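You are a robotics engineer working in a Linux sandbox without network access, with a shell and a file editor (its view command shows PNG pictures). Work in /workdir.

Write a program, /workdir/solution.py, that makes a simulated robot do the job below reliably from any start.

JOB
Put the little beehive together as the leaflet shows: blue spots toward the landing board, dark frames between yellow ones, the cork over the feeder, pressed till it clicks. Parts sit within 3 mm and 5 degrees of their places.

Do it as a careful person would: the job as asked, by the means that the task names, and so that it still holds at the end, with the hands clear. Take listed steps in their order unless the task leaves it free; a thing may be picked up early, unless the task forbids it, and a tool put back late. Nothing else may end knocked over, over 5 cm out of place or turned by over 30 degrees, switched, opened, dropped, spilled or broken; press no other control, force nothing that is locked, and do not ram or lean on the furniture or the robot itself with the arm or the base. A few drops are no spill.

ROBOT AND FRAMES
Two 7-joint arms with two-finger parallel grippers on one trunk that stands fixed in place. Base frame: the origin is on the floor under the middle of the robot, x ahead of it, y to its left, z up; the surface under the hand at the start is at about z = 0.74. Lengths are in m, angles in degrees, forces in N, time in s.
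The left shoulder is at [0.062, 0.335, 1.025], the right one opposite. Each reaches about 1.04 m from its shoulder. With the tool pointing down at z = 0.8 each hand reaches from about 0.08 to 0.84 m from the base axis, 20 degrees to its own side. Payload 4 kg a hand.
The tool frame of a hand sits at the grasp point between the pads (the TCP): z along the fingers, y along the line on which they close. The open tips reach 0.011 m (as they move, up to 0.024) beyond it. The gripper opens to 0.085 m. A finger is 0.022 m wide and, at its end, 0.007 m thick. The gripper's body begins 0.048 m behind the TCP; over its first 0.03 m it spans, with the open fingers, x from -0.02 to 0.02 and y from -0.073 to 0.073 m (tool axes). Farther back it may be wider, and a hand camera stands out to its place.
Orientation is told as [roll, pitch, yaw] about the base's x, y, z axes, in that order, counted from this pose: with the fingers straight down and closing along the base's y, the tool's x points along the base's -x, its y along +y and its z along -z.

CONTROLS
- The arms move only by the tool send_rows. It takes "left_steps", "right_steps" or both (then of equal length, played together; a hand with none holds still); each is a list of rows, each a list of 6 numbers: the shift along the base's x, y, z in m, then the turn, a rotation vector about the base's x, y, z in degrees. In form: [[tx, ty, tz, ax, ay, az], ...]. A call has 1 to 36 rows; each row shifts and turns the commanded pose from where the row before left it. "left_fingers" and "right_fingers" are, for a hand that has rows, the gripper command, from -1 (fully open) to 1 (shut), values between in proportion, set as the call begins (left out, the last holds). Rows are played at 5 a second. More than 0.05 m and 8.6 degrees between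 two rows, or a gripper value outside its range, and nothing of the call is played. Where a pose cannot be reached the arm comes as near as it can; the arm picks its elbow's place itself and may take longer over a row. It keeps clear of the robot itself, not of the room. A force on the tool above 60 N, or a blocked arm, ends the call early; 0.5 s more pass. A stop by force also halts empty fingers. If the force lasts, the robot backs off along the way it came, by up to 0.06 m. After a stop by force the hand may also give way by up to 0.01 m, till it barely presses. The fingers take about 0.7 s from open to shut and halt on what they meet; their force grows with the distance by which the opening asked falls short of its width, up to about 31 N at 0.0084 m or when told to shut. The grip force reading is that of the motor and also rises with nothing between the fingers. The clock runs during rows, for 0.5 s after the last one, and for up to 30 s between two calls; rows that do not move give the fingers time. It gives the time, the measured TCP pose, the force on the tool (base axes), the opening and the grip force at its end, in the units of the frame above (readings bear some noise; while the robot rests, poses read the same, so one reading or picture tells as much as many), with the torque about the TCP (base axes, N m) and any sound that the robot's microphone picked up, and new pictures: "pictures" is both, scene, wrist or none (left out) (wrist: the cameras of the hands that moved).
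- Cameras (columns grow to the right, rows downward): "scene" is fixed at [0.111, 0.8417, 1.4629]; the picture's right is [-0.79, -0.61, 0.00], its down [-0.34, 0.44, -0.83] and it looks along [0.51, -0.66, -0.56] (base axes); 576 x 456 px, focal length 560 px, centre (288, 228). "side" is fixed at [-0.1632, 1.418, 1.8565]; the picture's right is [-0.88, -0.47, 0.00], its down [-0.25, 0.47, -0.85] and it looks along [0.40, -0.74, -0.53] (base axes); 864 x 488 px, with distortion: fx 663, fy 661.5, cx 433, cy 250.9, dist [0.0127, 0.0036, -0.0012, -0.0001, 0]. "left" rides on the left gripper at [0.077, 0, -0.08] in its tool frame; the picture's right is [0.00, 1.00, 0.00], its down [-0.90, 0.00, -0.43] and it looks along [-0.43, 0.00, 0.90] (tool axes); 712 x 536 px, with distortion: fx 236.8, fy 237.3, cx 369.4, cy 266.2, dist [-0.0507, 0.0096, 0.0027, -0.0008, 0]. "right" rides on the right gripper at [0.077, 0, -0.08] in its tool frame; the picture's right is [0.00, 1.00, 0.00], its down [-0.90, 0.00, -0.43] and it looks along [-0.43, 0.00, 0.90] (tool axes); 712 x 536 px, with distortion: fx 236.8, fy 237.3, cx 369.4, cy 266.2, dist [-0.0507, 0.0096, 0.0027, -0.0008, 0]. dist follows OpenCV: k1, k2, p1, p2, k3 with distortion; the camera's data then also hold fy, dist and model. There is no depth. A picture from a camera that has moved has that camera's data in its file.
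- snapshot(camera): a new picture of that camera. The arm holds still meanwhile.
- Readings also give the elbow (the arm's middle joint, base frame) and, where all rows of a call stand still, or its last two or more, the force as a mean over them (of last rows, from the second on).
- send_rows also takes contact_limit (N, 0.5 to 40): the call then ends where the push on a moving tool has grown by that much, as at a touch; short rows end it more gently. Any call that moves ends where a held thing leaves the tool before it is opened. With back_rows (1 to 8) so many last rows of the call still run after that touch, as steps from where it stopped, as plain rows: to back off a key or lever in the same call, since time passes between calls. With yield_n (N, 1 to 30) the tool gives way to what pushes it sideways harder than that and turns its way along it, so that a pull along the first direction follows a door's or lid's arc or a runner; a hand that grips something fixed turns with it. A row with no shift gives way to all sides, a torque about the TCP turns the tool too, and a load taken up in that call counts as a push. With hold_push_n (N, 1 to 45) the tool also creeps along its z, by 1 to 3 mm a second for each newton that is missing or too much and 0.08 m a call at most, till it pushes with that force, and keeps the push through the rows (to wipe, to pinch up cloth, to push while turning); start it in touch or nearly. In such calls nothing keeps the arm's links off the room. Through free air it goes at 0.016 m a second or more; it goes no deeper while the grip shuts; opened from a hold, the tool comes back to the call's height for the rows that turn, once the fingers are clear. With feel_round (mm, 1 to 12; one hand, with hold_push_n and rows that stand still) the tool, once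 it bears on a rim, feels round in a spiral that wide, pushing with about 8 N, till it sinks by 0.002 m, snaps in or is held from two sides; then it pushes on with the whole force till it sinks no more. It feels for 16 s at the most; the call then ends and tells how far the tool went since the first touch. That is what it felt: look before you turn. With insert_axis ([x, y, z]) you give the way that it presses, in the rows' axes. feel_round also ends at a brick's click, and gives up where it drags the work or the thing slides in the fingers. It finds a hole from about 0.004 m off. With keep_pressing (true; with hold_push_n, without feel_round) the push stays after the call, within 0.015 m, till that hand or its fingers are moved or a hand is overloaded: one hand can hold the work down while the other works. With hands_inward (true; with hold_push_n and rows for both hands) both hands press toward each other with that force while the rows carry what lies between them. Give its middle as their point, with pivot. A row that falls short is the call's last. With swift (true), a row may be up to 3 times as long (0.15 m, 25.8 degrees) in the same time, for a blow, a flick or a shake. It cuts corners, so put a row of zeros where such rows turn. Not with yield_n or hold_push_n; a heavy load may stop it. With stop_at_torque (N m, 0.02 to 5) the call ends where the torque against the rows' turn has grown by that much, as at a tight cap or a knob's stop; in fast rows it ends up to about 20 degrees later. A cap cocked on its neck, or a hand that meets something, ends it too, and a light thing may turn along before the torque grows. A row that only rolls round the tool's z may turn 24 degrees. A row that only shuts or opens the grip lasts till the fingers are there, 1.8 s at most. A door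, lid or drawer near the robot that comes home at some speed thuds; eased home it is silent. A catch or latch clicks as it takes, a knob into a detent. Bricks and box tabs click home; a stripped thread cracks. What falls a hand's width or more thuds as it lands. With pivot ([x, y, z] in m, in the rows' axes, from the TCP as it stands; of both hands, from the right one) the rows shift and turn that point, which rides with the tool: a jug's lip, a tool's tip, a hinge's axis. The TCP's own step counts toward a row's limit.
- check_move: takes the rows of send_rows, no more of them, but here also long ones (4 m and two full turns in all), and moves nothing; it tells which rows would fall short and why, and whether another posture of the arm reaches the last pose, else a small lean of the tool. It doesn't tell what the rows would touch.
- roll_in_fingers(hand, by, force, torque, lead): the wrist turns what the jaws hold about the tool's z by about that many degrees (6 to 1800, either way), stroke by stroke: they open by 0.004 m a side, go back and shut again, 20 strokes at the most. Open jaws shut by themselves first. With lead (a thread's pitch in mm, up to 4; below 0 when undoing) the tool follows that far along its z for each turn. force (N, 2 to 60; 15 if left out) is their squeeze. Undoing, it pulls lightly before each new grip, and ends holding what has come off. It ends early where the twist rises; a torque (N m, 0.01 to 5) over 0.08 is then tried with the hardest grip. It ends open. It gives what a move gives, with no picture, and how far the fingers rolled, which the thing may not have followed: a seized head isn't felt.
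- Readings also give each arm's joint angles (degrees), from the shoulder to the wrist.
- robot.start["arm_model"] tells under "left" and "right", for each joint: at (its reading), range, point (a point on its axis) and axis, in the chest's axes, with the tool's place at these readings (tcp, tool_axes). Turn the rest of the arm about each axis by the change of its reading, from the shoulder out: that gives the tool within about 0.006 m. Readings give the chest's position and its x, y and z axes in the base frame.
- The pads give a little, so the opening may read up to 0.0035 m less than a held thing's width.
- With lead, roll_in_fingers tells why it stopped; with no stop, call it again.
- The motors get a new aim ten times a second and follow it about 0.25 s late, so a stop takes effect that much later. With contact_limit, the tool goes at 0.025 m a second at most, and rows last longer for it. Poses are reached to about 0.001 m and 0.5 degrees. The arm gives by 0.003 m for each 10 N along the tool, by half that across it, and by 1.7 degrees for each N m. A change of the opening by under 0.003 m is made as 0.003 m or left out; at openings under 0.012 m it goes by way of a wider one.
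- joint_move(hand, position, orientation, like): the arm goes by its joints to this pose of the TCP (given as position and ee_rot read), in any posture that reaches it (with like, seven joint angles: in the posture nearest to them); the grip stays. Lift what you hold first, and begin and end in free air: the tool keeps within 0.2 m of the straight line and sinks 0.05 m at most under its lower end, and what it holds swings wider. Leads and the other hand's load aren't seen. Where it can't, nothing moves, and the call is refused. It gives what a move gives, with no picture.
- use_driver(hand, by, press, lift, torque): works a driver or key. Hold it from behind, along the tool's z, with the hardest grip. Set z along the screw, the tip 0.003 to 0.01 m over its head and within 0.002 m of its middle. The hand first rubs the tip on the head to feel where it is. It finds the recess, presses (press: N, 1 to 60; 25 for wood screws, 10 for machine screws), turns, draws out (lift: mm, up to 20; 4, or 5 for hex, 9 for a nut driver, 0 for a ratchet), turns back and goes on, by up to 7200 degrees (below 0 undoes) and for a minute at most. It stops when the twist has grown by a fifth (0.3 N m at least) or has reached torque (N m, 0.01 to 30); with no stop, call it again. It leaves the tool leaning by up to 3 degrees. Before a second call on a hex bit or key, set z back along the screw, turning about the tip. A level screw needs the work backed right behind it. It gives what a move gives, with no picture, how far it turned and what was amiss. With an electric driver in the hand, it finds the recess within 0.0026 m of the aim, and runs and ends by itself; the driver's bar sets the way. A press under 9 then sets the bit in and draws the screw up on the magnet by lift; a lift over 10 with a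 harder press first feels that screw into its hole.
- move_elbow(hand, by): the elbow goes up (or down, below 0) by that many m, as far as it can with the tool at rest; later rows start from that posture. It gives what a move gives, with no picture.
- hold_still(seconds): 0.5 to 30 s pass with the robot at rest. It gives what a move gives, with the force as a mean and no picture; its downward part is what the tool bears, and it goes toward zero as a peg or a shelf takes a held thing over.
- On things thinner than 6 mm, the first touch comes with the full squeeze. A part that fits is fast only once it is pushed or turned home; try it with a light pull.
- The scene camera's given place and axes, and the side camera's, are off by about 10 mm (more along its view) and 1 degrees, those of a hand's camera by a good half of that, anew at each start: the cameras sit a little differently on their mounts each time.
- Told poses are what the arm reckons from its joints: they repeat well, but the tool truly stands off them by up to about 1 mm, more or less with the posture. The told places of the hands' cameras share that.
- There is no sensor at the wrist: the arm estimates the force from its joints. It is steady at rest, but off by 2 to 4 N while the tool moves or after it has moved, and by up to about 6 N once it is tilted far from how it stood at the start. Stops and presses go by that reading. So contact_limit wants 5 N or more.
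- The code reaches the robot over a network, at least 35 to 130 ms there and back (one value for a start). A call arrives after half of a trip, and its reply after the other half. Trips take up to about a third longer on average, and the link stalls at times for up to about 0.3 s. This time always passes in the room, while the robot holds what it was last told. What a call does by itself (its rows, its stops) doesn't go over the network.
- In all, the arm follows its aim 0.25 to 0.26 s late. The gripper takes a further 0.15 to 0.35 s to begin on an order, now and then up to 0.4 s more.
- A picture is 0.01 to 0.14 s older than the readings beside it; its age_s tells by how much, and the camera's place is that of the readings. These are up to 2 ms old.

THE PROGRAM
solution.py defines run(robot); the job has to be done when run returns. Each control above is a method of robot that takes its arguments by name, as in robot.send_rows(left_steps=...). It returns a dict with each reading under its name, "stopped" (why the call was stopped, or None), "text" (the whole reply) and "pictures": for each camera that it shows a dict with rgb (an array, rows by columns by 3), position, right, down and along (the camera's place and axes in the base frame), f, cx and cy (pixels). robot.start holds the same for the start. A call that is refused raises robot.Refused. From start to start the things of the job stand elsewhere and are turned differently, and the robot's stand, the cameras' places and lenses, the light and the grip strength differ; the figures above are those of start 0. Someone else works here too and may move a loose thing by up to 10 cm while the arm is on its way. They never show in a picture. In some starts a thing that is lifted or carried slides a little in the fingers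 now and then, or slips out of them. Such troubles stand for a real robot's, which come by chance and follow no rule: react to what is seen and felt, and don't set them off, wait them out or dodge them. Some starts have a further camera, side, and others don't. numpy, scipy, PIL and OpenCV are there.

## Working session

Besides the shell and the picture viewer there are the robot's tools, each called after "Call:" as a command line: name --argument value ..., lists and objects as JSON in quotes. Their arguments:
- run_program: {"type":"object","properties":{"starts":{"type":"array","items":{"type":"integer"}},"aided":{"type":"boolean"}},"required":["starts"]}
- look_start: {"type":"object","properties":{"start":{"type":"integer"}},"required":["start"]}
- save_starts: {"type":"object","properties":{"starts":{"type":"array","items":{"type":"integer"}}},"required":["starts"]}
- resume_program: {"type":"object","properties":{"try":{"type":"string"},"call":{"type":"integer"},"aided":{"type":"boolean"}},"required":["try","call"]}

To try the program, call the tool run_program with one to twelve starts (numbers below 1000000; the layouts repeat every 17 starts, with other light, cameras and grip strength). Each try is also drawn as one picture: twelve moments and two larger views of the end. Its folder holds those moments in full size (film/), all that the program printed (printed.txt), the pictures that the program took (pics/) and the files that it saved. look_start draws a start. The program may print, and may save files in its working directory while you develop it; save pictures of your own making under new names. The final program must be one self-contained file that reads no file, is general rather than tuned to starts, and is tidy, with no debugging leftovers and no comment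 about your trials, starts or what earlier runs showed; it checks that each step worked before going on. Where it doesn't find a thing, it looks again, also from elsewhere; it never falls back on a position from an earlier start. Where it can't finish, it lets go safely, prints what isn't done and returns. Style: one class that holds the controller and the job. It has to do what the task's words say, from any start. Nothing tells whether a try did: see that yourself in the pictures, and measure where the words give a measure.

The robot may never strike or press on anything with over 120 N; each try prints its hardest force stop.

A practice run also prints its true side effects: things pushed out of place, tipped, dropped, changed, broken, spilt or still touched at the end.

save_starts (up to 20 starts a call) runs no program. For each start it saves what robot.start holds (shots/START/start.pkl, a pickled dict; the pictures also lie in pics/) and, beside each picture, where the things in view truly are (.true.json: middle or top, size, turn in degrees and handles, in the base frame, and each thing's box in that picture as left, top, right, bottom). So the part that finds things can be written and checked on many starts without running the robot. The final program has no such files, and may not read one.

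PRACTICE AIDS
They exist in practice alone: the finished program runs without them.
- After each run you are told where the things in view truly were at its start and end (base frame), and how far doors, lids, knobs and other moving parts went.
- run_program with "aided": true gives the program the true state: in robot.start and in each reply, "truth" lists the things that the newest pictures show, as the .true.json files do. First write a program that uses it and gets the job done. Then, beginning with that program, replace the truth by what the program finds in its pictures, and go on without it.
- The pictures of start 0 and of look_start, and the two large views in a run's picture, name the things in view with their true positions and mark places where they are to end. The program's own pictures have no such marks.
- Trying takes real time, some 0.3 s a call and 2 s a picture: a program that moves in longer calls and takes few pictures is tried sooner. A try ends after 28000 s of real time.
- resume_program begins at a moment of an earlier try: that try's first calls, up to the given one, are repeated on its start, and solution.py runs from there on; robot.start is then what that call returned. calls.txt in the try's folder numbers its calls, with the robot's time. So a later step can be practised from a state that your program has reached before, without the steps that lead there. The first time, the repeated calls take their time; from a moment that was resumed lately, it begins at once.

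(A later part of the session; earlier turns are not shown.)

```bash
cd /workdir; ls; ls runs; ls runs/008_start7 | head -100; cat kit.py; cat sheet.py
```

```text
__pycache__
kin.py
kit.py
lay.py
layouts.txt
lib0.py
m1.py
m2.pkl
m2.py
m3.py
m4.py
m5.pkl
m5.py
meas.py
pics
runs
sheet.py
shots
solution.py
start0
002_start3
003_start7
004_start7
005_start7
006_start2
007_start2
008_start7
body_back.pkl
body_held.pkl
body_lift.pkl
body_pre.pkl
body_side.pkl
calls.txt
cork_back.pkl
cork_held.pkl
cork_lift.pkl
cork_pre.pkl
cork_side.pkl
cork_under.pkl
cover_back.pkl
cover_held.pkl
cover_lift.pkl
cover_pre.pkl
cover_side.pkl
cover_under.pkl
excl_back.pkl
excl_held.pkl
excl_lift.pkl
excl_pre.pkl
excl_side.pkl
excl_under.pkl
feeder_back.pkl
feeder_held.pkl
feeder_lift.pkl
feeder_pre.pkl
feeder_side.pkl
feeder_under.pkl
film
film.png
gap0.pkl
gap12.pkl
gap20.pkl
gap30.pkl
gap40.pkl
gap60.pkl
gap85.pkl
honey_back.pkl
honey_held.pkl
honey_lift.pkl
honey_pre.pkl
honey_side.pkl
honey_under.pkl
pics
printed.txt
rc_0.pkl
rc_1.pkl
rc_2.pkl
rc_3.pkl
roof_back.pkl
roof_held.pkl
roof_lift.pkl
roof_pre.pkl
roof_side.pkl
roof_under.pkl
slide_back.pkl
slide_held.pkl
slide_lift.pkl
slide_pre.pkl
slide_side.pkl
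slide_under.pkl
solution.py
import numpy as np, pickle, os, sys
from scipy.spatial.transform import Rotation as Rot
R0=np.diag([-1.,1,-1])
def rpy(r,p,y): return Rot.from_euler('xyz',[r,p,y],degrees=True).as_matrix()@R0
def to_rpy(R): return Rot.from_matrix(R@R0).as_euler('xyz',degrees=True)
CAM_P=np.array([0.077,0,-0.08])
class Kit:
    def __init__(s,robot):
        s.r=robot; s.last=robot.start; s.n=0
    def pose(s,h):
        return np.array(s.last[h+'_position']),rpy(*s.last[h+'_ee_rot'])
    def rows(s,h,p,R,step=0.045,turn=8.0):
        p0,Ra=s.pose(h)
        d=np.array(p)-p0; w=Rot.from_matrix(R@Ra.T).as_rotvec(degrees=True)
        n=int(max(1,np.ceil(np.linalg.norm(d)/step),np.ceil(np.linalg.norm(w)/turn)))
        return [list(map(float,np.r_[d,w]/n))]*n
    def send(s,h,rows,fingers=None,**k):
        if fingers is not None: k[h+'_fingers']=fingers
        s.last=s.r.send_rows(**{h+'_steps':rows},**k)
        return s.last
    def go(s,h,p,R,step=0.045,turn=8.0,**k):
        rows=s.rows(h,p,R,step,turn)
        while rows:
            s.send(h,rows[:36],**k); rows=rows[36:]
            if s.last['stopped']: break
        q,Q=s.pose(h)
        e=np.linalg.norm(q-p); a=np.degrees(Rot.from_matrix(Q@R.T).magnitude())
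        print('go',h,np.round(p,4),np.round(to_rpy(R),1),'err %.1fmm %.1fdeg'%(e*1e3,a),s.last['stopped'],'F',s.last[h+'_force'],'J',s.last[h+'_joint angles'],'t',s.last['t'])
        return s.last
    def snap(s,h,name):
        r=s.r.snapshot(camera=h)
        d=dict(r['pictures'][h]); d['tcp']=s.last.get(h+'_position'); d['rot']=s.last.get(h+'_ee_rot'); d['truth']=r.get('truth'); d['hand']=h
        d['gap']=s.last.get(h+'_finger_gap')
        pickle.dump(d,open(f'{name}.pkl','wb'))
        return r
    def look_at(s,h,target,dist,R,name,**k):
        along=R@np.array([-0.43,0,0.903])
        p=np.array(target)-along*dist-R@CAM_P
        s.go(h,p,R,**k)
        return s.snap(h,name)
    def goy(s,h,p,yaw,pitch=0,**k):
        """turn by unwrapped yaw"""
        if not hasattr(s,'yaw'): s.yaw={'left':0,'right':0}; s.pit={'left':0,'right':0}
        p0,Ra=s.pose(h); y0=s.yaw[h]; t0=s.pit[h]; p=np.array(p,float)
        n=int(max(1,np.ceil(np.linalg.norm(p-p0)/0.04),np.ceil(np.hypot(yaw-y0,pitch-t0)/7.5)))
        rows=[]
        for i in range(1,n+1):
            Rb=rpy(0,t0+(pitch-t0)*i/n,y0+(yaw-y0)*i/n)
            rows.append(list(map(float,np.r_[(p-p0)/n,Rot.from_matrix(Rb@Ra.T).as_rotvec(degrees=True)]))); Ra=Rb
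        rows+=[[0.]*6]*2
        while rows:
            s.send(h,rows[:36],**k); rows=rows[36:]
            if s.last['stopped']: break
        s.yaw[h]=yaw; s.pit[h]=pitch
        q,Q=s.pose(h)
        print('go',h,np.round(p,4),yaw,pitch,'err %.1fmm %.1fdeg'%(np.linalg.norm(q-p)*1e3,np.degrees(Rot.from_matrix(Q@Ra.T).magnitude())),s.last['stopped'],'F',s.last[h+'_force'],'J',s.last[h+'_joint angles'],'t',s.last['t'])
    def view(s,h,target,dist,yaw,tilt,name,off=15):
        """camera sees target at tilt degrees from the vertical"""
        pitch=25.5-off-tilt
        R=rpy(0,pitch,yaw)
        d=Rot.from_euler('z',yaw,degrees=True).apply([np.sin(np.radians(tilt)),0,-np.cos(np.radians(tilt))])
        p=np.array(target)-d*dist-R@CAM_P
        p0=s.pose(h)[0]
        if not hasattr(s,'yaw'): s.yaw={'left':0,'right':0}; s.pit={'left':0,'right':0}
        if p0[2]<0.93 and (abs(yaw-s.yaw[h])>5 or np.linalg.norm(p-p0)>0.1): s.goy(h,[p0[0],p0[1],0.94],s.yaw[h],s.pit[h])
        if p[2]<0.93: s.goy(h,[p[0],p[1],0.94],yaw,pitch)
        s.goy(h,p,yaw,pitch)
        s.snap(h,name)
def ik(h,p,R):
    sg=1 if h=='left' else -1
    S=np.array([.06,.335*sg,1.0247]); d=np.array(p)-.3095*R[:,2]-S; L=min(np.linalg.norm(d),.7349); a,b=.4208,.3144
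    az=np.arctan2(d[1],d[0]); q4=np.arccos((L*L-a*a-b*b)/(2*a*b)); q2=np.arctan2(np.hypot(d[0],d[1]),d[2])-np.arctan2(b*np.sin(q4),a+b*np.cos(q4))
    R4=Rot.from_euler('ZY',[az,q2+q4]).as_matrix()
    e=Rot.from_matrix(R4.T@R@np.diag([-1,-1,1.])).as_euler('ZYZ')
    return np.degrees([-sg*az,q2,0,q4,sg*e[0],e[1],sg*e[2]])
def jm(k,h,p,yaw,pitch=0):
    R=rpy(0,pitch,yaw); q=ik(h,p,R)
    k.last=k.r.joint_move(hand=h,position=list(p),orientation=[0,pitch,(yaw+180)%360-180],like=q.tolist())
    if not hasattr(k,'yaw'): k.yaw={'left':0,'right':0}; k.pit={'left':0,'right':0}
    k.yaw[h]=yaw; k.pit[h]=pitch
    print('jm',h,q.round(1),k.last[h+'_joint angles'],k.last[h+'_position'],k.last[h+'_ee_rot'],k.last['stopped'],k.last['t'])
import pickle,cv2,numpy as np,sys
def sheet(run,names,out='pics/sheet.png',cols=2,scale=1.3,crop=(0,380,60,660),gain=1.0):
    ims=[]
    for n in names:
        im=pickle.load(open(f'{run}/{n}.pkl','rb'))['rgb'][crop[0]:crop[1],crop[2]:crop[3]][::-1,::-1,::-1]
        im=(255*(im/255.)**(1/gain)).astype(np.uint8)
        im=cv2.resize(im,None,fx=scale,fy=scale,interpolation=cv2.INTER_CUBIC)
        cv2.putText(im,n,(5,20),0,0.7,(0,255,255),2); ims.append(im)
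    while len(ims)%cols: ims.append(ims[0]*0)
    cv2.imwrite(out,np.vstack([np.hstack(ims[i:i+cols]) for i in range(0,len(ims),cols)]))
if __name__=='__main__': sheet(sys.argv[1],sys.argv[3:],sys.argv[2],gain=1.3)
```

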